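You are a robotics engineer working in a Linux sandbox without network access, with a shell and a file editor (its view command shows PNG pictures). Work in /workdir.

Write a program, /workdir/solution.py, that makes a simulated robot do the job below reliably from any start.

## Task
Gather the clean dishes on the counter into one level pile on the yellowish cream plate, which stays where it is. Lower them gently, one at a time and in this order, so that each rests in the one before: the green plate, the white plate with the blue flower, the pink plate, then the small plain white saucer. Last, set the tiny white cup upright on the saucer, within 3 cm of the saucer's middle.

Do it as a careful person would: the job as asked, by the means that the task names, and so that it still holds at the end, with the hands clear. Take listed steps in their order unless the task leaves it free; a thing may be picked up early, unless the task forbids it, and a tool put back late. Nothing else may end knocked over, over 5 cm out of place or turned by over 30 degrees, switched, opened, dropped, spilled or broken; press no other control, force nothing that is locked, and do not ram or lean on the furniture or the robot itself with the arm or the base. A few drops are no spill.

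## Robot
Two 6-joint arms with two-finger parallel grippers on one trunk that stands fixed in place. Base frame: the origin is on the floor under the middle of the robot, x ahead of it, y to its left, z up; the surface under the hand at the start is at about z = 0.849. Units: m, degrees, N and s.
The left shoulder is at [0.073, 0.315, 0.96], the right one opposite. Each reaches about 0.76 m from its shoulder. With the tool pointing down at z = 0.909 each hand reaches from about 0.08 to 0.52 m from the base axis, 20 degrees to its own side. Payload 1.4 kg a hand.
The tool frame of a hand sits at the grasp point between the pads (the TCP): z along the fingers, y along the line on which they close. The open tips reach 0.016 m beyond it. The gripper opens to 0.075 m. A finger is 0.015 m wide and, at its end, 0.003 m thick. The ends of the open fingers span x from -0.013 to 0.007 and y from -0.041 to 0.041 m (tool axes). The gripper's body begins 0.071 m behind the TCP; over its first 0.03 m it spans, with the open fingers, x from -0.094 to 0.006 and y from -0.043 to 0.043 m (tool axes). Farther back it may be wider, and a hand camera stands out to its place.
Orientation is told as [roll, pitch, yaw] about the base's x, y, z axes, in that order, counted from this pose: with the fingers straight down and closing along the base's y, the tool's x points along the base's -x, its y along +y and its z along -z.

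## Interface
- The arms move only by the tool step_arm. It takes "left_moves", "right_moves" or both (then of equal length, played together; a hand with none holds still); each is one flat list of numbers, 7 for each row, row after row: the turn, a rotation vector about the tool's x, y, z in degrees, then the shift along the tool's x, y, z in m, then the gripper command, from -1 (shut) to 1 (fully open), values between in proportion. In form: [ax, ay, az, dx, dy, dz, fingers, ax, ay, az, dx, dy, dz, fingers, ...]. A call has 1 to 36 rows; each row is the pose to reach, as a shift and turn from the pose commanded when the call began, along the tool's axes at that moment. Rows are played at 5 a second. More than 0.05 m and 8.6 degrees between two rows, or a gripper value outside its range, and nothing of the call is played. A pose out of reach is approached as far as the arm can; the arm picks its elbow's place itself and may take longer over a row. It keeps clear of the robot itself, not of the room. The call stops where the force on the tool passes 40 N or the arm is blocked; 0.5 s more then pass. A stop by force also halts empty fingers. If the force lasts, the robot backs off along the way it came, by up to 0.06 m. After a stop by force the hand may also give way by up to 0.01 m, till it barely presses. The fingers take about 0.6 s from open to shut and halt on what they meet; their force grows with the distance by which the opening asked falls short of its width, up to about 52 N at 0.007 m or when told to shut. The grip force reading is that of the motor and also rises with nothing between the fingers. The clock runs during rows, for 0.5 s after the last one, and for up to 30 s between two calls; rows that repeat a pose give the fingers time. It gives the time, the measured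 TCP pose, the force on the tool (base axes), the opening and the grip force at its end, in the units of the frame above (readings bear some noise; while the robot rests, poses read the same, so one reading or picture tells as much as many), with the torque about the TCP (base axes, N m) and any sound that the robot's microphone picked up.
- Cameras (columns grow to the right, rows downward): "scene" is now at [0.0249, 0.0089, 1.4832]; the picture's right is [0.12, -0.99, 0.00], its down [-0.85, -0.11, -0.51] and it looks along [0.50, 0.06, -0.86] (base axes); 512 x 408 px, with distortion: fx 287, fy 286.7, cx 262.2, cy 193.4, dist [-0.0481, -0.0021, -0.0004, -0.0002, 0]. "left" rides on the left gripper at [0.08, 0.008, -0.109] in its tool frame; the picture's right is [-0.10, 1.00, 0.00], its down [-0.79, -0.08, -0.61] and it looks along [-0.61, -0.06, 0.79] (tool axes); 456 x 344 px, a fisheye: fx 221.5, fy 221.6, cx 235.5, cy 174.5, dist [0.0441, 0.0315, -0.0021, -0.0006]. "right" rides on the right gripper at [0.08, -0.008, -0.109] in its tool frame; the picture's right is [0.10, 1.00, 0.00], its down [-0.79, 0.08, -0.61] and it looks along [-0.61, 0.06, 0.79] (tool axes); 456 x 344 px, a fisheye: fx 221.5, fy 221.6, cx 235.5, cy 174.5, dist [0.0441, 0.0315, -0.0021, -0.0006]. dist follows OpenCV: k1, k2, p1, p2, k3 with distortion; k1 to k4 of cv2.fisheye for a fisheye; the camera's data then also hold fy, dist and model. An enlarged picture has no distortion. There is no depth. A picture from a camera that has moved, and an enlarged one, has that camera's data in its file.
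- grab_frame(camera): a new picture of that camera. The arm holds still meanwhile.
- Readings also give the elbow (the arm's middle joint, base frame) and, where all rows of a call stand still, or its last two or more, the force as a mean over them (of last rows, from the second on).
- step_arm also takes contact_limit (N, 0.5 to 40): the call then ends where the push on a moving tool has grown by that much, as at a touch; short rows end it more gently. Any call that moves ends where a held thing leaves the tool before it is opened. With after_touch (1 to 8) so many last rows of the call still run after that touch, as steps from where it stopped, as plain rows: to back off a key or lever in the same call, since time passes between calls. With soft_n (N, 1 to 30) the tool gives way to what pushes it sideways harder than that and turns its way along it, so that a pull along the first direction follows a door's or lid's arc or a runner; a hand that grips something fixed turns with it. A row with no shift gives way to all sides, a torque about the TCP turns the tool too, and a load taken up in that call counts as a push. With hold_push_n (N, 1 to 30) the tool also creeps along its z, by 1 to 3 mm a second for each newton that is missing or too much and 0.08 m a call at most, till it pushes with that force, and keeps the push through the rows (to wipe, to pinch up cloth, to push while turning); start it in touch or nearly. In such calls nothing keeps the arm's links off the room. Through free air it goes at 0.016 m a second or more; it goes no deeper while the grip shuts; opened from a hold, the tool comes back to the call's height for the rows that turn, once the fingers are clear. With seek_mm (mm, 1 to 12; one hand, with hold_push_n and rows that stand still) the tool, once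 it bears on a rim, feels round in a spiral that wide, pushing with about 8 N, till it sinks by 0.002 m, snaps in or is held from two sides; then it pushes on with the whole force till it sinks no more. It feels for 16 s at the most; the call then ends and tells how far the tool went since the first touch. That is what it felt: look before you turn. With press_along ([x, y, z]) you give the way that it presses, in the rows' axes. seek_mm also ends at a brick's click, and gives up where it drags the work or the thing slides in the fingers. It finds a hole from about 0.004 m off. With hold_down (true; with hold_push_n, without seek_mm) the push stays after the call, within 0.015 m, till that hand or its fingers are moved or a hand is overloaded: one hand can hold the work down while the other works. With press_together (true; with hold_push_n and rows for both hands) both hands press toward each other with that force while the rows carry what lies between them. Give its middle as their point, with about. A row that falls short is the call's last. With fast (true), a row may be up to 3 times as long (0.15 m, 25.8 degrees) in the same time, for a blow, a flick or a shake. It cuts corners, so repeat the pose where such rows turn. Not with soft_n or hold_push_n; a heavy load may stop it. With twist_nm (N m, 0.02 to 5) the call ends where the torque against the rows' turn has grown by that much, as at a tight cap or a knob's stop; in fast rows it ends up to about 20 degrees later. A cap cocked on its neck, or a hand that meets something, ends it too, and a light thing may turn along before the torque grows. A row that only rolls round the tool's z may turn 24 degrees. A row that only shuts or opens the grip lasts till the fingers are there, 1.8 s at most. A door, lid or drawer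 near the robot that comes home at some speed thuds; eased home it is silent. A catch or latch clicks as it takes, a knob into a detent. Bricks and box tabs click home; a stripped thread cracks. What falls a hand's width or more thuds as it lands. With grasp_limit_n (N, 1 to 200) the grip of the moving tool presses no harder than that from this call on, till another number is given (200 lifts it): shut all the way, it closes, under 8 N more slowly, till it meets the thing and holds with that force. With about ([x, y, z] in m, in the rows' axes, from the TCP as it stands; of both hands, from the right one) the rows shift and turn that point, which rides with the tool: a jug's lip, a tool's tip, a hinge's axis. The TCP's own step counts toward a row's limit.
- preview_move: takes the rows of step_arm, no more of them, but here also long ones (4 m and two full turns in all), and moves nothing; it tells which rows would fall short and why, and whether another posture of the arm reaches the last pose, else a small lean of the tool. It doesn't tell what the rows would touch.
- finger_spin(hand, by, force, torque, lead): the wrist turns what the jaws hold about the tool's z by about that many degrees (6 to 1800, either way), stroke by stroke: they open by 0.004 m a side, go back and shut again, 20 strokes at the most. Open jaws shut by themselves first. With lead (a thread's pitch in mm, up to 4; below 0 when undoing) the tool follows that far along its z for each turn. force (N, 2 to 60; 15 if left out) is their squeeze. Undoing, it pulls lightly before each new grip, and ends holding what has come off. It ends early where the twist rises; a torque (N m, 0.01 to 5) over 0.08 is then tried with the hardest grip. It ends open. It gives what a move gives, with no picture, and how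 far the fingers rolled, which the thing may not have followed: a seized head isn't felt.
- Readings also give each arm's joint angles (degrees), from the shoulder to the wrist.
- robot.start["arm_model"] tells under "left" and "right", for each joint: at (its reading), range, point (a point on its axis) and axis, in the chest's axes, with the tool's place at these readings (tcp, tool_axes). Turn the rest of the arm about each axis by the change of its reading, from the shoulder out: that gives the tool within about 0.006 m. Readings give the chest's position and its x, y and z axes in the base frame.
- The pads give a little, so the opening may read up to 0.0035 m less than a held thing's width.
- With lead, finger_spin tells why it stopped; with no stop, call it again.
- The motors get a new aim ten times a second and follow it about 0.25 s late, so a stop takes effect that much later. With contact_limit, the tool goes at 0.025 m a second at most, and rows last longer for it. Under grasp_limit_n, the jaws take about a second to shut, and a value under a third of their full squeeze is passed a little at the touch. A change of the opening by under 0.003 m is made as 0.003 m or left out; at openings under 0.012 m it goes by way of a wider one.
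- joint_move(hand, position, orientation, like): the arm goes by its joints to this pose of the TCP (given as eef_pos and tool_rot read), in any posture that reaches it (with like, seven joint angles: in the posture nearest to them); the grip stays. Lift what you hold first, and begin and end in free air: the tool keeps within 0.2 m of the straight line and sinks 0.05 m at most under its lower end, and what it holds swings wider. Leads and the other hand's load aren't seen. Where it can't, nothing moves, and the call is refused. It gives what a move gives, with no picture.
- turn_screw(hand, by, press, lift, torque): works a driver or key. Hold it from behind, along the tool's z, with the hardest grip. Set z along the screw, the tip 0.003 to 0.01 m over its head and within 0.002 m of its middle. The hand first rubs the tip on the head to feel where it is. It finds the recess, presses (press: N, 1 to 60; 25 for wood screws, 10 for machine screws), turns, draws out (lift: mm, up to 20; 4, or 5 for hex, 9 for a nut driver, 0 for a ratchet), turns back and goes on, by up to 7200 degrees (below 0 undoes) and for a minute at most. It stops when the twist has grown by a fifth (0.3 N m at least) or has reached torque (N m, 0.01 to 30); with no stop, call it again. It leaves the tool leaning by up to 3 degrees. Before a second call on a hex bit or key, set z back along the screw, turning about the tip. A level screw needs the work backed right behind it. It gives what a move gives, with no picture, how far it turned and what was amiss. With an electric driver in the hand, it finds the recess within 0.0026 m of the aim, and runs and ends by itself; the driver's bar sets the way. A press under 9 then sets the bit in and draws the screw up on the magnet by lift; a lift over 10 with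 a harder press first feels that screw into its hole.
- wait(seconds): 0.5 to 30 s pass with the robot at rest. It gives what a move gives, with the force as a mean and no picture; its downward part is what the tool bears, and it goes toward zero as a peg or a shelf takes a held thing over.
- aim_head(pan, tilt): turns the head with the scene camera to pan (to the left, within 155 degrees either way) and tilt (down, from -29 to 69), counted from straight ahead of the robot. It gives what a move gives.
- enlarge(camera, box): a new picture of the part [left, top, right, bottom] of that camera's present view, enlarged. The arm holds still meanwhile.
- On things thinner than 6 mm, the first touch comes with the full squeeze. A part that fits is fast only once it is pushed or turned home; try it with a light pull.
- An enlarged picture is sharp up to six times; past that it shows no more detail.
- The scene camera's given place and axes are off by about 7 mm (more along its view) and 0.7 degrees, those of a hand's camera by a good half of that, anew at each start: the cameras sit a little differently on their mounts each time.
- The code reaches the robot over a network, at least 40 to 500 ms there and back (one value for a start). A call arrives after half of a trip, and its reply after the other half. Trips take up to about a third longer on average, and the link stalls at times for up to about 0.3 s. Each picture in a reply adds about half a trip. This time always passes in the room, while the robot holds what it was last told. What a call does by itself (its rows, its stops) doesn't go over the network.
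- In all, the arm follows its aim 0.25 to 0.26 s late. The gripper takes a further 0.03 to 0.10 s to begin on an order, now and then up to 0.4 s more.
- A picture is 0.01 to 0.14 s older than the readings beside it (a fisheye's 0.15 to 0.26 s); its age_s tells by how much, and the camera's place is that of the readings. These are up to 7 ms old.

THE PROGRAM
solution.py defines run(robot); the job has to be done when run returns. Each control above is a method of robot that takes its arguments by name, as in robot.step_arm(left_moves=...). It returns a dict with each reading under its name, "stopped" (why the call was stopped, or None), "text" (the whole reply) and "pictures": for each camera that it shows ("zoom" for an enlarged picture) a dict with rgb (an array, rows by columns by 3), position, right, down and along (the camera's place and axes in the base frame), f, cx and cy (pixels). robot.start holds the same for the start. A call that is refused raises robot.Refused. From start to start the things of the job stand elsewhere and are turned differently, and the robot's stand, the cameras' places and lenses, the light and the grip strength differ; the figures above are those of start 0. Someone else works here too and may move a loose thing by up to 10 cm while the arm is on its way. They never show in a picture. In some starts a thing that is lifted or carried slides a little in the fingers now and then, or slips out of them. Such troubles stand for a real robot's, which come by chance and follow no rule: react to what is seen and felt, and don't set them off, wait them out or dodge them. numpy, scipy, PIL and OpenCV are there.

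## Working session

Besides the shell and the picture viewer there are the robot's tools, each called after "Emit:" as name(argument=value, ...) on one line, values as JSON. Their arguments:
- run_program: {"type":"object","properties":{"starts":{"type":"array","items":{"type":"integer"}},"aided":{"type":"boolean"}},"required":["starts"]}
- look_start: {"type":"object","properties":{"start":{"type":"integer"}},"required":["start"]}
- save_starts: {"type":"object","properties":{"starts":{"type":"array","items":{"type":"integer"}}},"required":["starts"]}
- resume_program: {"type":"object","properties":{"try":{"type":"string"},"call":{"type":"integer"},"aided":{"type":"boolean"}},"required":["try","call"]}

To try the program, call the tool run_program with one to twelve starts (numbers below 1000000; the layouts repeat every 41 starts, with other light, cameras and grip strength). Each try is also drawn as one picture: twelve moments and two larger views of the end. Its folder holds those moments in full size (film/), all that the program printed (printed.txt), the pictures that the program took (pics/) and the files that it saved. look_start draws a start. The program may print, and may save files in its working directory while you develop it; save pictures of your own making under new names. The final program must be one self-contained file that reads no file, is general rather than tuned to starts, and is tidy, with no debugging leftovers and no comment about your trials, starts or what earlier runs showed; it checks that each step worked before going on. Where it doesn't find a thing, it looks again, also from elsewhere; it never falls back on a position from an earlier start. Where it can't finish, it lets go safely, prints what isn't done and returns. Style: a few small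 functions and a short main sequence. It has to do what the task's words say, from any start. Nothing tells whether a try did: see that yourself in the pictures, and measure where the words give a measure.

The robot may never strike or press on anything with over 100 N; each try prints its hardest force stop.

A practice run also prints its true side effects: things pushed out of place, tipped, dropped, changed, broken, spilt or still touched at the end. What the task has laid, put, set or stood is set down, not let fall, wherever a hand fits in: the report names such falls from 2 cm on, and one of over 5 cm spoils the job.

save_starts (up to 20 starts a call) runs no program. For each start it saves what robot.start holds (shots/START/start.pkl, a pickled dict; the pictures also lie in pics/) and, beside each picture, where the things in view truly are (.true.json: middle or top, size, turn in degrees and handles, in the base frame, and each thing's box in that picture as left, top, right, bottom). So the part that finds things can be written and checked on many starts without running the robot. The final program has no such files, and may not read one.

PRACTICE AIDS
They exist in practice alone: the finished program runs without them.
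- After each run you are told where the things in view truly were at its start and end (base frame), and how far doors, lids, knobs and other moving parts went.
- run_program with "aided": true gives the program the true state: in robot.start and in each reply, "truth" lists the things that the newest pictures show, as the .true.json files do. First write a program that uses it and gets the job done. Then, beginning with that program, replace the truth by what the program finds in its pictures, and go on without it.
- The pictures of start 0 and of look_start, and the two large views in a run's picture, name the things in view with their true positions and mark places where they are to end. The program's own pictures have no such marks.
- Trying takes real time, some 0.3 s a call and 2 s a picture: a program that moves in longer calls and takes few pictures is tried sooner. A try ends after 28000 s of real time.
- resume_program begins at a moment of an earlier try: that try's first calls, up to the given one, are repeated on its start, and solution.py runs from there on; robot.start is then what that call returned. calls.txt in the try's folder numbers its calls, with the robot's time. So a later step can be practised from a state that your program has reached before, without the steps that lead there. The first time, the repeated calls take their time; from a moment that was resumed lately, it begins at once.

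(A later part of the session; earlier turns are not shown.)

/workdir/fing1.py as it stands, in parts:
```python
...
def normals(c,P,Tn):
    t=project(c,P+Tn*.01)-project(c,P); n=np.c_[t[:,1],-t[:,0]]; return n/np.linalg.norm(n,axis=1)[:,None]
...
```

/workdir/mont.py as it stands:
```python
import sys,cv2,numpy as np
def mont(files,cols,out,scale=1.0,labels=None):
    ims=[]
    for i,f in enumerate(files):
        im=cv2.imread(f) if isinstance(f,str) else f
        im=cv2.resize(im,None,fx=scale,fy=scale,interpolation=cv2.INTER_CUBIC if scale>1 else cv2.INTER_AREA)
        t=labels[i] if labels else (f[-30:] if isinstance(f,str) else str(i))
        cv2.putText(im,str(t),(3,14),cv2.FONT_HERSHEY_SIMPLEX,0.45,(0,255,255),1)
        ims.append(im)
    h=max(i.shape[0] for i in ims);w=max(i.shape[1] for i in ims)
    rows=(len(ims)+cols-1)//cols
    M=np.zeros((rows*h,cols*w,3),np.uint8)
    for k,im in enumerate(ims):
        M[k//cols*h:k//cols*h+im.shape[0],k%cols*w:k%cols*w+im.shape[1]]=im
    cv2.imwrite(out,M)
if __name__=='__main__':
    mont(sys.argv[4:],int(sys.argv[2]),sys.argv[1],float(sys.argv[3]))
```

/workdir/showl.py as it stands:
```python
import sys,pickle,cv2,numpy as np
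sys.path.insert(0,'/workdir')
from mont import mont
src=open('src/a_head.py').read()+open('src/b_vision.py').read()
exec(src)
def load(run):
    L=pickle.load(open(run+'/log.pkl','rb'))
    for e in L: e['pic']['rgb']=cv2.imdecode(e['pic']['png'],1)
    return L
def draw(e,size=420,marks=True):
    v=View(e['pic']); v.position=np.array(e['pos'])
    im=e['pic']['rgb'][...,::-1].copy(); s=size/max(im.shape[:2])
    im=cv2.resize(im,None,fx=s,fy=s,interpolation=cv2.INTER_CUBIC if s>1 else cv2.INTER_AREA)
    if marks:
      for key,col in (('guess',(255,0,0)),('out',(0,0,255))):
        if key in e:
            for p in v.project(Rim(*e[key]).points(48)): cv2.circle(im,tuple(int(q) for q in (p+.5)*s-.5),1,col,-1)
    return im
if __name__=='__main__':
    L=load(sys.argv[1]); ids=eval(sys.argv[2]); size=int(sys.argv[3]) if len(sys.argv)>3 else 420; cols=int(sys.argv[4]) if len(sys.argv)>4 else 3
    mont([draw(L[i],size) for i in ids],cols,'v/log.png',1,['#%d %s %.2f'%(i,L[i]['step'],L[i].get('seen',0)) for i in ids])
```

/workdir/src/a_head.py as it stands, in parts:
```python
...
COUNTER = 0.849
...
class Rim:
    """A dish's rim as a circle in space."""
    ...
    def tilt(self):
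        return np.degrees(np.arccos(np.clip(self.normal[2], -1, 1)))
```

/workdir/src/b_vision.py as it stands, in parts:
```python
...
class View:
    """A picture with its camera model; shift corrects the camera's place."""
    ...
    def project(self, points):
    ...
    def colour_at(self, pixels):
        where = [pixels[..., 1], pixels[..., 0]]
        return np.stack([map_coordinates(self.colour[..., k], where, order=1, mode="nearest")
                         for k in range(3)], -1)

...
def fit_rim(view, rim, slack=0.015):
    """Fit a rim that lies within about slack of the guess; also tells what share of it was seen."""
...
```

View /workdir/v/log.png

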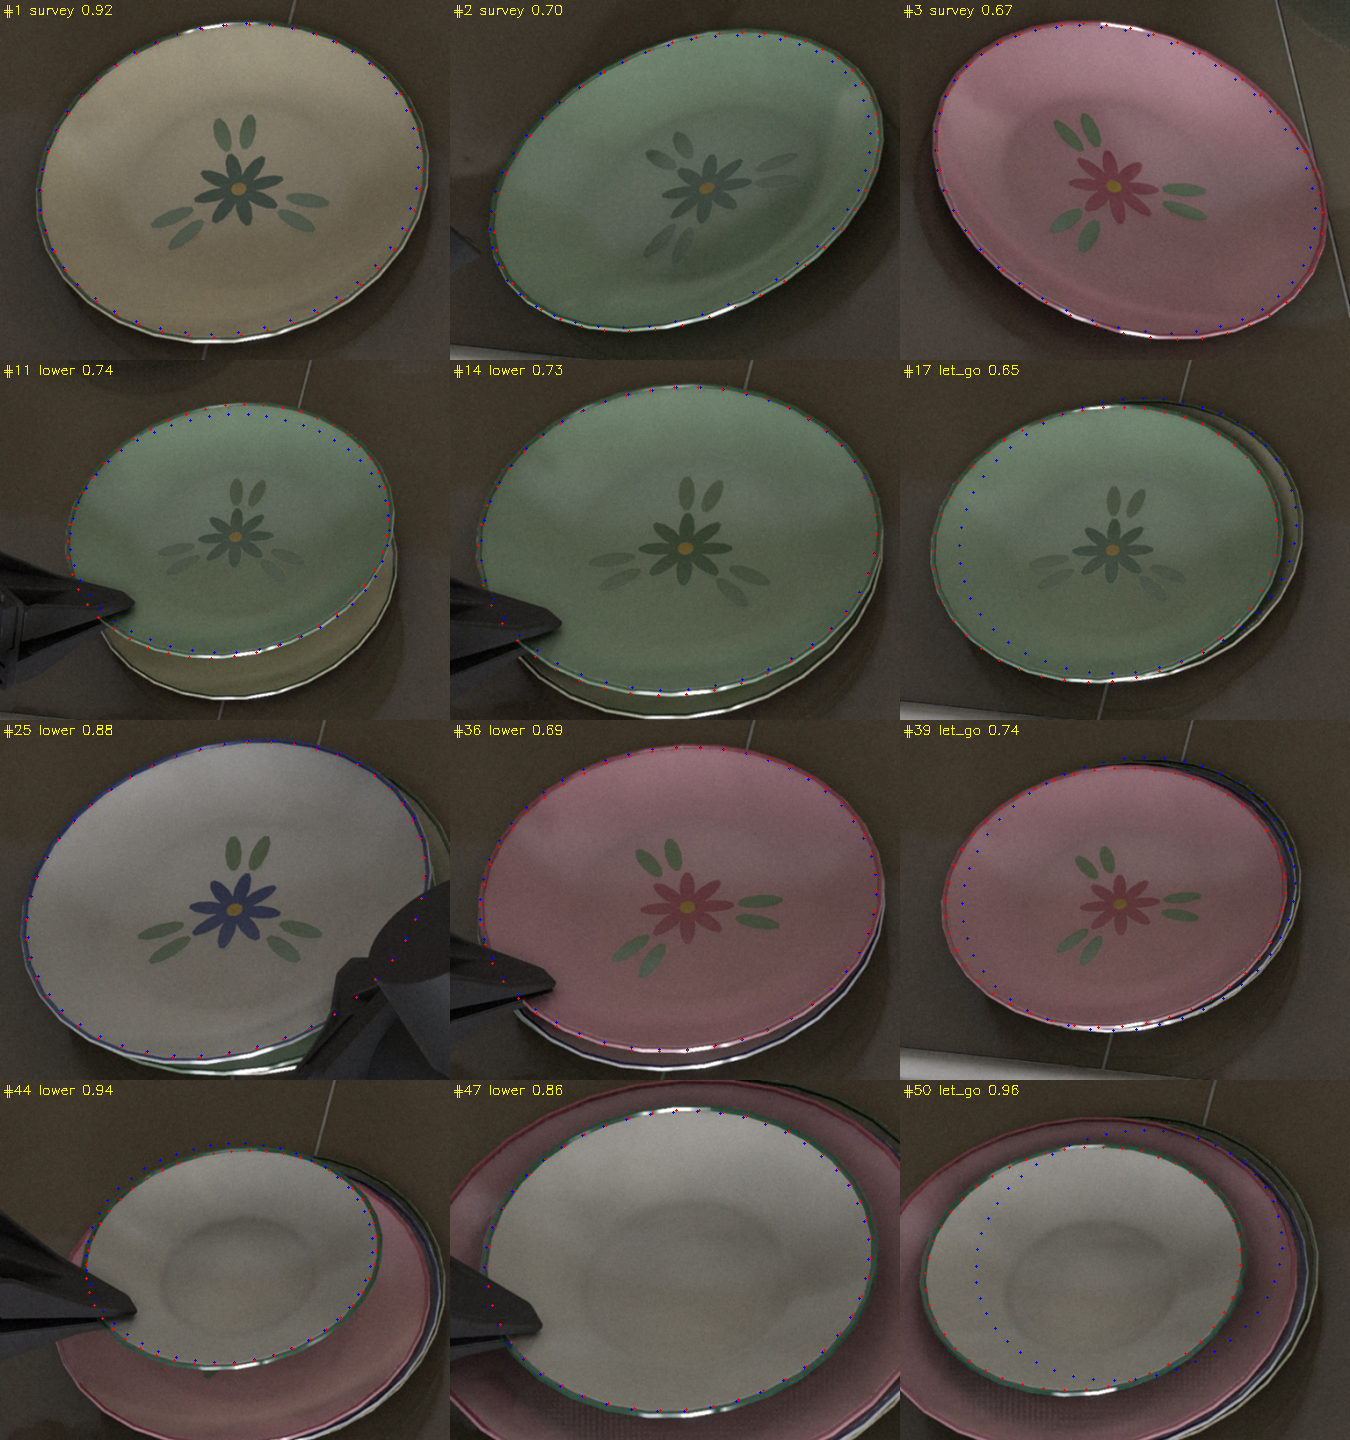

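```bash
cd /workdir
cat > t_fit.py <<'E'
import sys,pickle,cv2,numpy as np
from showl import *
import showl
np.set_printoptions(precision=1,suppress=True,linewidth=200)
def edges2(view, pixels, normals, span):
    offsets = np.arange(-span, span, 0.25)
    line = pixels[:, None] + offsets[:, None] * normals[:, None]
    side = 1.5 * normals[:, ::-1][:, None] * [1, -1]
    colour = sum(view.colour_at(line + k * side) for k in (-1, 0, 1)) / 3
    change = np.pad(np.abs(colour[:, :-8] - colour[:, 8:]).max(-1), ((0, 0), (4, 4)))
    peaks = (change == maximum_filter(change, (1, 9))) & (change > TH) & (change > REL * change.max(1)[:, None])
    return np.where(peaks.any(1), offsets[peaks.argmax(1)], np.nan)
L=load(sys.argv[1])
old=showl.rim_edges
for i,e in enumerate(L):
    if 'guess' not in e: continue
    v=View(e['pic']); v.position=np.array(e['pos'])
    T=[t for t in e['truth'] if 'size' in t and abs(t['size'][0]/2-e['guess'][2])<0.008]
    t=min(T,key=lambda t:np.linalg.norm(np.array(t['centre'])+[0,0,.0115]-e['out'][0]+([0,0,0.005] if v.position[2]>1.3 else 0)))
    s='%2d %s r%2.0f %-9s t%d'%(i,'S' if v.position[2]>1.3 else 'H',e['guess'][2]*1000,e['step'],t['tilt'])
    for f,TH,REL in ((old,0,0),(edges2,0.07,0.2),(edges2,0.05,0.1)):
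        showl.rim_edges=f
        r,seen=fit_rim(v,Rim(*e['guess']),*e['args'])
        err=(r.centre-t['centre']-t['size'][2]/2*r.normal)*1000
        s+=' | %5.1f %5.1f %5.1f t%4.1f s%.2f'%(*err,r.tilt(),seen)
    print(s)
E
python3 t_fit.py runs/005_start0
```

```text
 0 S r97 survey    t0 |  -2.4  -0.5   4.0 t 0.1 s0.95 |  -2.5  -0.5   4.2 t 0.1 s0.99 |  -2.5  -0.5   4.2 t 0.1 s0.99
 1 S r97 survey    t0 |  -3.6  -0.9   3.4 t 0.1 s0.92 |  -3.7  -0.9   3.5 t 0.1 s0.98 |  -3.7  -0.9   3.5 t 0.1 s0.98
 2 S r97 survey    t0 | -10.3  -5.7   7.8 t 0.7 s0.70 |  -6.3  -1.3   4.2 t 0.8 s0.85 |  -6.1  -1.0   4.0 t 0.8 s0.89
 3 S r97 survey    t0 |  -7.7   2.5  11.0 t 1.0 s0.67 |  -1.5  -0.2   5.0 t 0.4 s0.91 |  -1.5  -0.2   4.9 t 0.4 s0.85
 4 S r71 survey    t0 | -17.3  -6.0  15.8 t 0.5 s1.00 | -17.6  -6.1  16.0 t 0.5 s1.00 | -17.6  -6.1  16.0 t 0.5 s1.00
 5 S r24 survey    t0 | -14.3  -1.6  15.6 t 0.7 s0.92 | -15.3  -1.9  16.5 t 0.7 s0.95 | -15.3  -1.9  16.6 t 0.7 s0.95
 6 S r97 survey    t0 |  -3.8  -1.0   3.7 t 0.2 s0.94 |  -3.9  -1.1   3.9 t 0.2 s0.99 |  -3.9  -1.1   3.8 t 0.2 s0.98
 7 H r97 pick      t0 |  -1.3   2.2  -8.5 t 1.9 s1.00 |  -1.3   2.2  -8.5 t 1.9 s0.99 |  -1.3   2.3  -8.5 t 1.9 s0.99
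 8 H r97 pick      t0 |  -0.9   0.4  -7.5 t 1.9 s0.82 |   2.2   1.1  -8.3 t 1.8 s0.80 |   1.7   1.2  -8.2 t 1.7 s0.74
11 S r97 lower     t2 |  -7.0  -2.1   6.6 t 1.6 s0.74 |  -3.2  -1.3   4.1 t 2.6 s0.80 |  -2.5  -1.0   3.4 t 2.7 s0.86
12 S r97 lower     t8 |  -3.7  -0.4   4.4 t 7.8 s0.90 |  -2.9  -0.2   4.1 t 8.2 s0.86 |  -3.0  -0.4   4.1 t 8.3 s0.88
13 S r97 lower     t6 |  -4.7  -0.9   4.7 t 6.1 s0.86 |  -4.5  -0.9   4.5 t 6.2 s0.79 |  -3.9  -0.6   4.3 t 6.4 s0.86
14 S r97 lower     t5 |  -7.9  -1.6   8.2 t 4.4 s0.73 |  -3.6  -0.7   4.1 t 5.5 s0.83 |  -2.6  -0.3   3.5 t 5.7 s0.82
17 S r97 let_go    t4 |  -7.9  -1.9   8.4 t 2.7 s0.65 |  -3.5  -0.8   3.9 t 3.9 s0.82 |  -3.0  -0.5   4.1 t 4.1 s0.85
18 H r97 pick      t0 |  -2.9   7.6  13.6 t 3.7 s0.99 |  -3.0   7.5  13.7 t 3.7 s1.00 |  -3.0   7.6  13.7 t 3.7 s0.99
19 H r97 pick      t0 |  -5.8   6.8  12.7 t 3.7 s0.88 |  -5.8   6.9  12.7 t 3.7 s0.89 |  -5.7   6.9  12.7 t 3.7 s0.88
22 S r97 lower     t6 |  -3.7  -0.9   4.4 t 6.3 s0.82 |  -3.7  -0.9   4.4 t 6.3 s0.82 |  -3.7  -0.9   4.4 t 6.3 s0.83
23 S r97 lower     t6 |  -3.5  -0.8   3.5 t 6.5 s0.85 |  -3.5  -0.9   3.6 t 6.4 s0.89 |  -3.6  -1.0   3.7 t 6.4 s0.91
24 S r97 lower     t5 |  -4.0  -1.8   4.8 t 5.5 s0.88 |  -4.0  -1.7   4.7 t 5.6 s0.89 |  -3.9  -1.7   4.7 t 5.5 s0.90
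25 S r97 lower     t6 |  -4.6  -1.5   4.6 t 5.7 s0.88 |  -4.6  -1.5   4.6 t 5.8 s0.88 |  -4.6  -1.4   4.6 t 5.8 s0.90
28 S r97 let_go    t4 |  -4.4  -1.7   5.1 t 4.5 s0.98 |  -4.4  -1.7   5.2 t 4.5 s0.98 |  -4.4  -1.7   5.2 t 4.5 s0.98
29 H r97 pick      t0 |  -1.7  -0.3  -1.2 t 0.6 s0.78 |   0.5  -1.7  -1.1 t 0.9 s0.96 |   0.6  -1.7  -1.1 t 1.0 s0.93
30 H r97 pick      t0 |   4.1  -0.4  -0.6 t 1.0 s0.73 |   4.8  -1.3  -0.8 t 1.0 s0.73 |   9.6  -8.8  -2.4 t 0.5 s0.73
33 S r97 lower     t1 |  -6.5  -1.8   5.2 t 0.8 s0.69 |  -4.9  -1.9   4.7 t 1.9 s0.80 |  -3.0  -0.4   3.2 t 1.5 s0.85
34 S r97 lower     t7 |  -8.5  -1.6   9.4 t 6.5 s0.69 |  -3.2  -0.6   4.3 t 7.6 s0.82 |  -3.0  -0.3   4.3 t 7.6 s0.85
35 S r97 lower     t7 |  -6.8  -2.5   6.8 t 7.5 s0.68 |  -3.6  -0.4   3.8 t 7.0 s0.82 |  -3.2  -0.3   3.9 t 7.2 s0.84
36 S r97 lower     t6 |  -8.4  -1.9   8.0 t 4.8 s0.69 |  -4.0  -0.9   3.5 t 5.7 s0.77 |  -3.3  -0.7   3.3 t 6.1 s0.88
39 S r97 let_go    t5 |  -7.7  -3.8   7.7 t 5.9 s0.74 |  -4.3  -1.2   3.7 t 5.5 s0.85 |  -3.8  -1.0   3.9 t 5.9 s0.90
40 H r71 pick      t0 |  -3.5  -2.1  -4.8 t 1.1 s1.00 |  -3.6  -2.1  -4.8 t 1.1 s1.00 |  -3.6  -2.1  -4.8 t 1.1 s1.00
41 H r71 pick      t0 |  -1.9  -1.7  -5.8 t 1.1 s0.77 |  -0.8  -1.6  -6.2 t 1.0 s0.73 |  -0.8  -1.6  -6.2 t 1.0 s0.73
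44 S r71 lower     t6 | -11.8  -5.0  14.8 t 6.0 s0.94 | -11.5  -5.0  14.5 t 5.9 s0.92 | -11.6  -5.0  14.5 t 5.9 s0.94
45 S r71 lower     t5 | -11.5  -4.6  14.8 t 5.1 s0.91 | -11.5  -4.6  14.8 t 5.1 s0.93 | -11.4  -4.6  14.7 t 5.1 s0.94
46 S r71 lower     t5 | -11.4  -4.3  14.6 t 4.9 s0.89 | -11.6  -4.3  14.8 t 4.9 s0.93 | -11.6  -4.4  14.9 t 4.9 s0.95
47 S r71 lower     t4 | -11.1  -4.3  14.4 t 4.1 s0.86 | -11.2  -4.3  14.5 t 4.1 s0.95 | -11.2  -4.3  14.5 t 4.1 s0.94
50 S r71 let_go    t5 | -10.3  -5.1  14.1 t 5.0 s0.96 | -10.4  -5.2  14.3 t 5.0 s0.99 | -10.4  -5.2  14.3 t 5.0 s0.99
51 H r24 pick      t0 |   1.4   0.0   0.2 t 0.6 s0.93 |   1.3   0.0   0.2 t 0.6 s0.97 |   1.3   0.1   0.2 t 0.6 s0.98
52 H r24 pick      t0 |   1.7  -1.1  -0.2 t 0.5 s0.83 |   1.7  -1.1  -0.2 t 0.5 s0.91 |   1.7  -1.1  -0.2 t 0.5 s0.90
55 H r24 lower_cup t7 |   1.8   1.4  -0.7 t 6.5 s0.62 |   2.3   0.4  -1.6 t 6.4 s0.71 |   3.1  -0.7  -2.6 t 6.3 s0.70
56 H r71 lower_cup t5 |   1.5   0.8  -3.1 t 4.9 s0.75 |   1.5   0.6  -3.1 t 4.8 s0.76 |   1.5   0.6  -3.1 t 4.8 s0.76
57 H r24 lower_cup t4 |   2.3  -0.9  -2.0 t 4.5 s0.65 |   2.2  -0.9  -1.9 t 4.5 s0.79 |   2.2  -0.8  -1.9 t 4.5 s0.78
58 H r71 lower_cup t5 |   1.9   0.1  -3.3 t 5.1 s0.81 |   1.8   0.2  -3.2 t 5.1 s0.80 |   1.8   0.2  -3.2 t 5.0 s0.82
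61 S r24 let_go    t5 |  -8.6  -4.1  13.4 t 4.9 s0.84 |  -9.0  -4.3  14.0 t 5.0 s0.86 |  66.1  42.1 -96.9 t 7.4 s0.41
```

```bash
cd /workdir && python3 showl.py runs/005_start0 "[5,61,51,52,53,54,55,57,59,29,30,41]" 450 3
```

```text
(no output)
```

View /workdir/v/log.png

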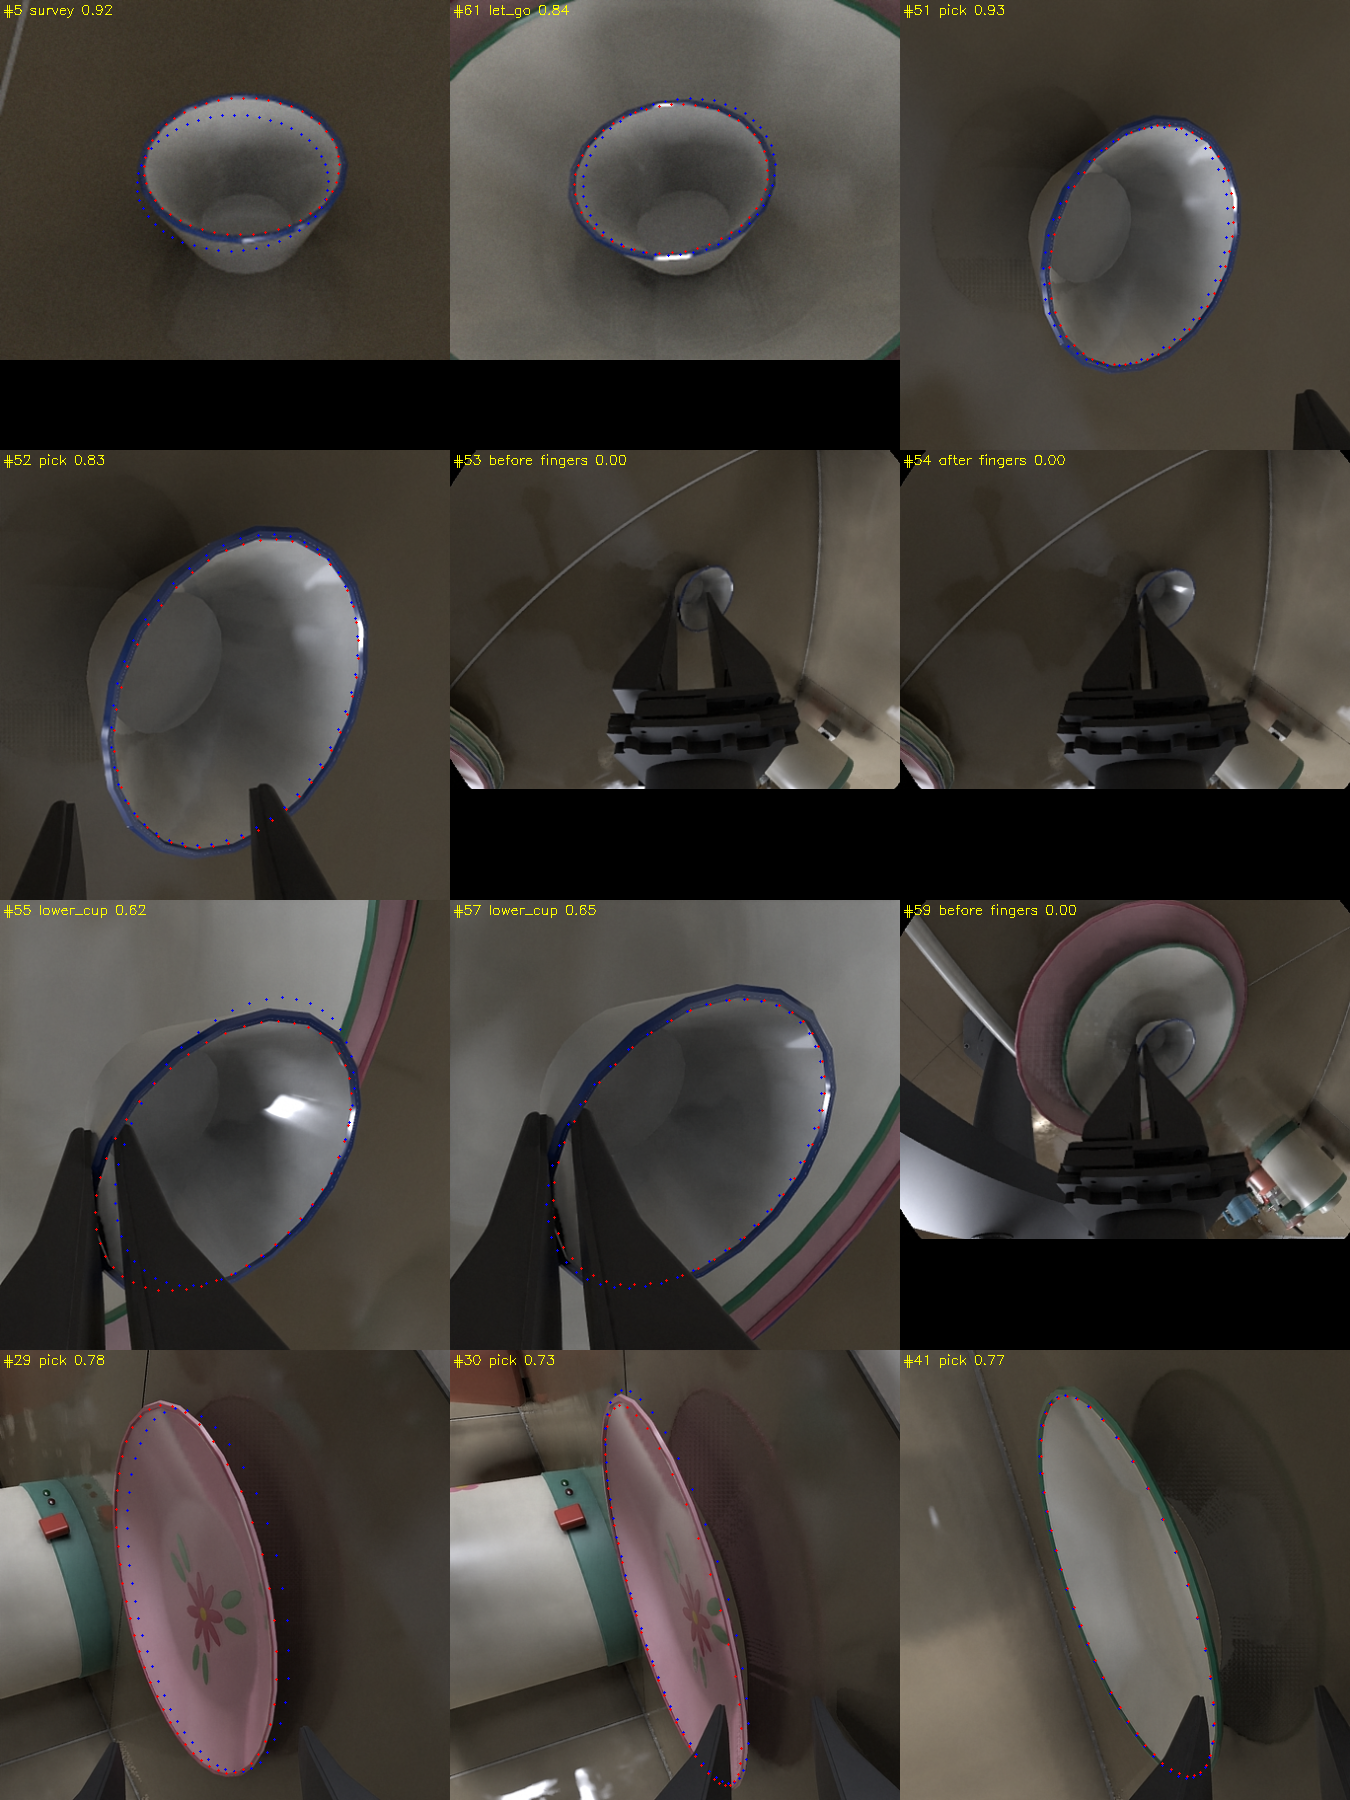

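```bash
cd /workdir && cat > t_rect.py <<'E'
import pickle,json,glob,sys
from showl import *
ims=[];lab=[]
for n in eval(sys.argv[1]):
    try: s=pickle.load(open(f'shots/{n}/start.pkl','rb'))
    except: continue
    v=View(s['pictures']['scene'])
    xs=np.arange(1.0,0.2,-0.005); ys=np.arange(0.85,-0.85,-0.005)
    g=np.stack(np.meshgrid(xs,ys,[COUNTER],indexing='ij'),-1)[:,:,0]
    p=v.project(g).astype(np.float32)
    im=cv2.remap(s['pictures']['scene']['rgb'][...,::-1].copy(),p[...,0],p[...,1],cv2.INTER_LINEAR)
    im=np.clip(im*1.5,0,255).astype(np.uint8)
    for y in (-0.6,-0.4,-0.2,0.4,0.6): cv2.line(im,(int((0.85-y)/.005),0),(int((0.85-y)/.005),159),(255,255,0),1)
    for x in (0.4,0.6,0.8): cv2.line(im,(0,int((1-x)/.005)),(340,int((1-x)/.005)),(255,255,0),1)
    ims.append(im);lab.append(n)
mont(ims,4,'v/rect.png',1,lab)
E
python3 t_rect.py "range(41)"
```

```text
(no output)
```

View /workdir/v/rect.png

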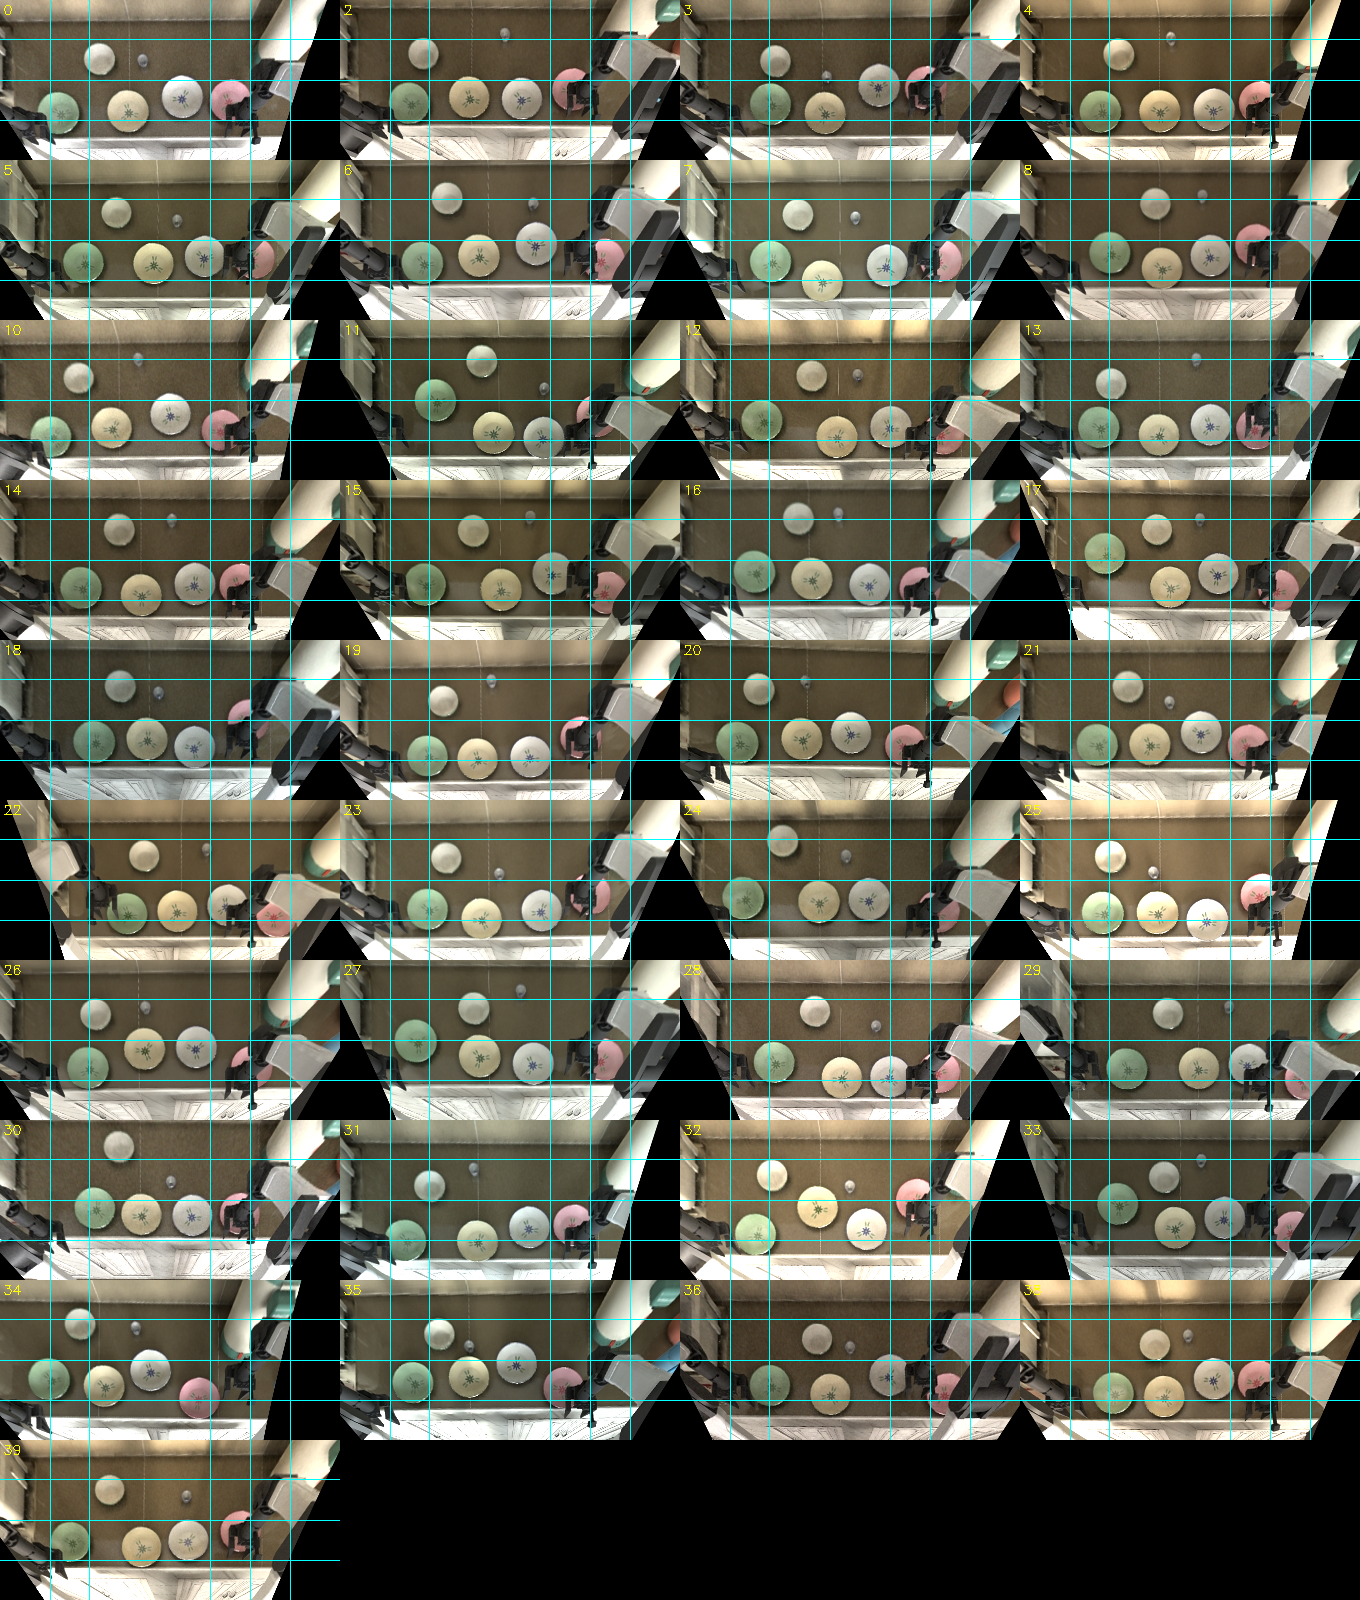

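```bash
cd /workdir && python3 -c "
import pickle
s=pickle.load(open('shots/3/start.pkl','rb')); print([(k,s[k] if 'head' in k else '') for k in s])
for n in (0,3,5,8,22,29,33): print(pickle.load(open(f'shots/{n}/start.pkl','rb'))['head pan, tilt'] if 'head pan, tilt' in s else '')
"; cat t_plan.py
```

```text
[('stopped', ''), ('text', ''), ('time', ''), ('left_eef_pos', ''), ('left_tool_rot', ''), ('left_wrist_force', ''), ('left_ft_torque', ''), ('left_grip_width', ''), ('left_finger_force', ''), ('left_joint angles', ''), ('left_elbow', ''), ('right_eef_pos', ''), ('right_tool_rot', ''), ('right_wrist_force', ''), ('right_ft_torque', ''), ('right_grip_width', ''), ('right_finger_force', ''), ('right_joint angles', ''), ('right_elbow', ''), ('chest position', ''), ('chest axes', ''), ('head pan, tilt', [2.6, 46.9]), ('pictures', ''), ('arm_model', '')]
[7.1, 59.4]
[2.6, 46.9]
[1.6, 49.1]
[4.3, 52.2]
[-8.5, 55.2]
[-4.5, 45.9]
[-9.0, 60.1]
import glob
exec(''.join(open(f).read() for f in sorted(glob.glob('src/[a-e]_*.py'))))
import json,time,sys
for s in eval(sys.argv[1]):
    try: T=json.load(open(f'shots/{s}/pics/000_scene.true.json'))['things'][:6]
    except: continue
    sh=[PLATE]*4+[SAUCER,CUP]
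    D=[Dish('',sh[i],Rim(np.r_[T[i]['centre'][:2],COUNTER+sh[i].height],UP,sh[i].radius),0) for i in (1,0,2,3,4,5)]
    out=[];t0=time.time()
    for k in range(1,6):
        pile=Rim(D[0].rim.centre+.005*(k-1)*UP,UP,D[k-1].shape.radius)
        try:
            h,a,b=plan(D[k],pile,[d.rim for d in D[k+1:]],np.array([.025,0,1.48]))[:3]
            g=a.around(D[k].rim,D[k].shape); goal=seat(D[k].shape,pile,b.way); g2=b.holding(goal,D[k].shape)
            out.append('%s%+d %4d/%d>%4d e%.1f,%.1f h%.2f'%(h[0],a.side,a.way,a.pitch,b.way,ease(h,[g],[d.rim for d in D[k+1:]]+[pile]),ease(h,[g2],[]),hidden(h,g2,goal,np.array([.025,0,1.48]))))
        except Trouble as e: out.append('XXXX')
    print('%2d'%s,' | '.join(out),'%.0fs'%(time.time()-t0))
```

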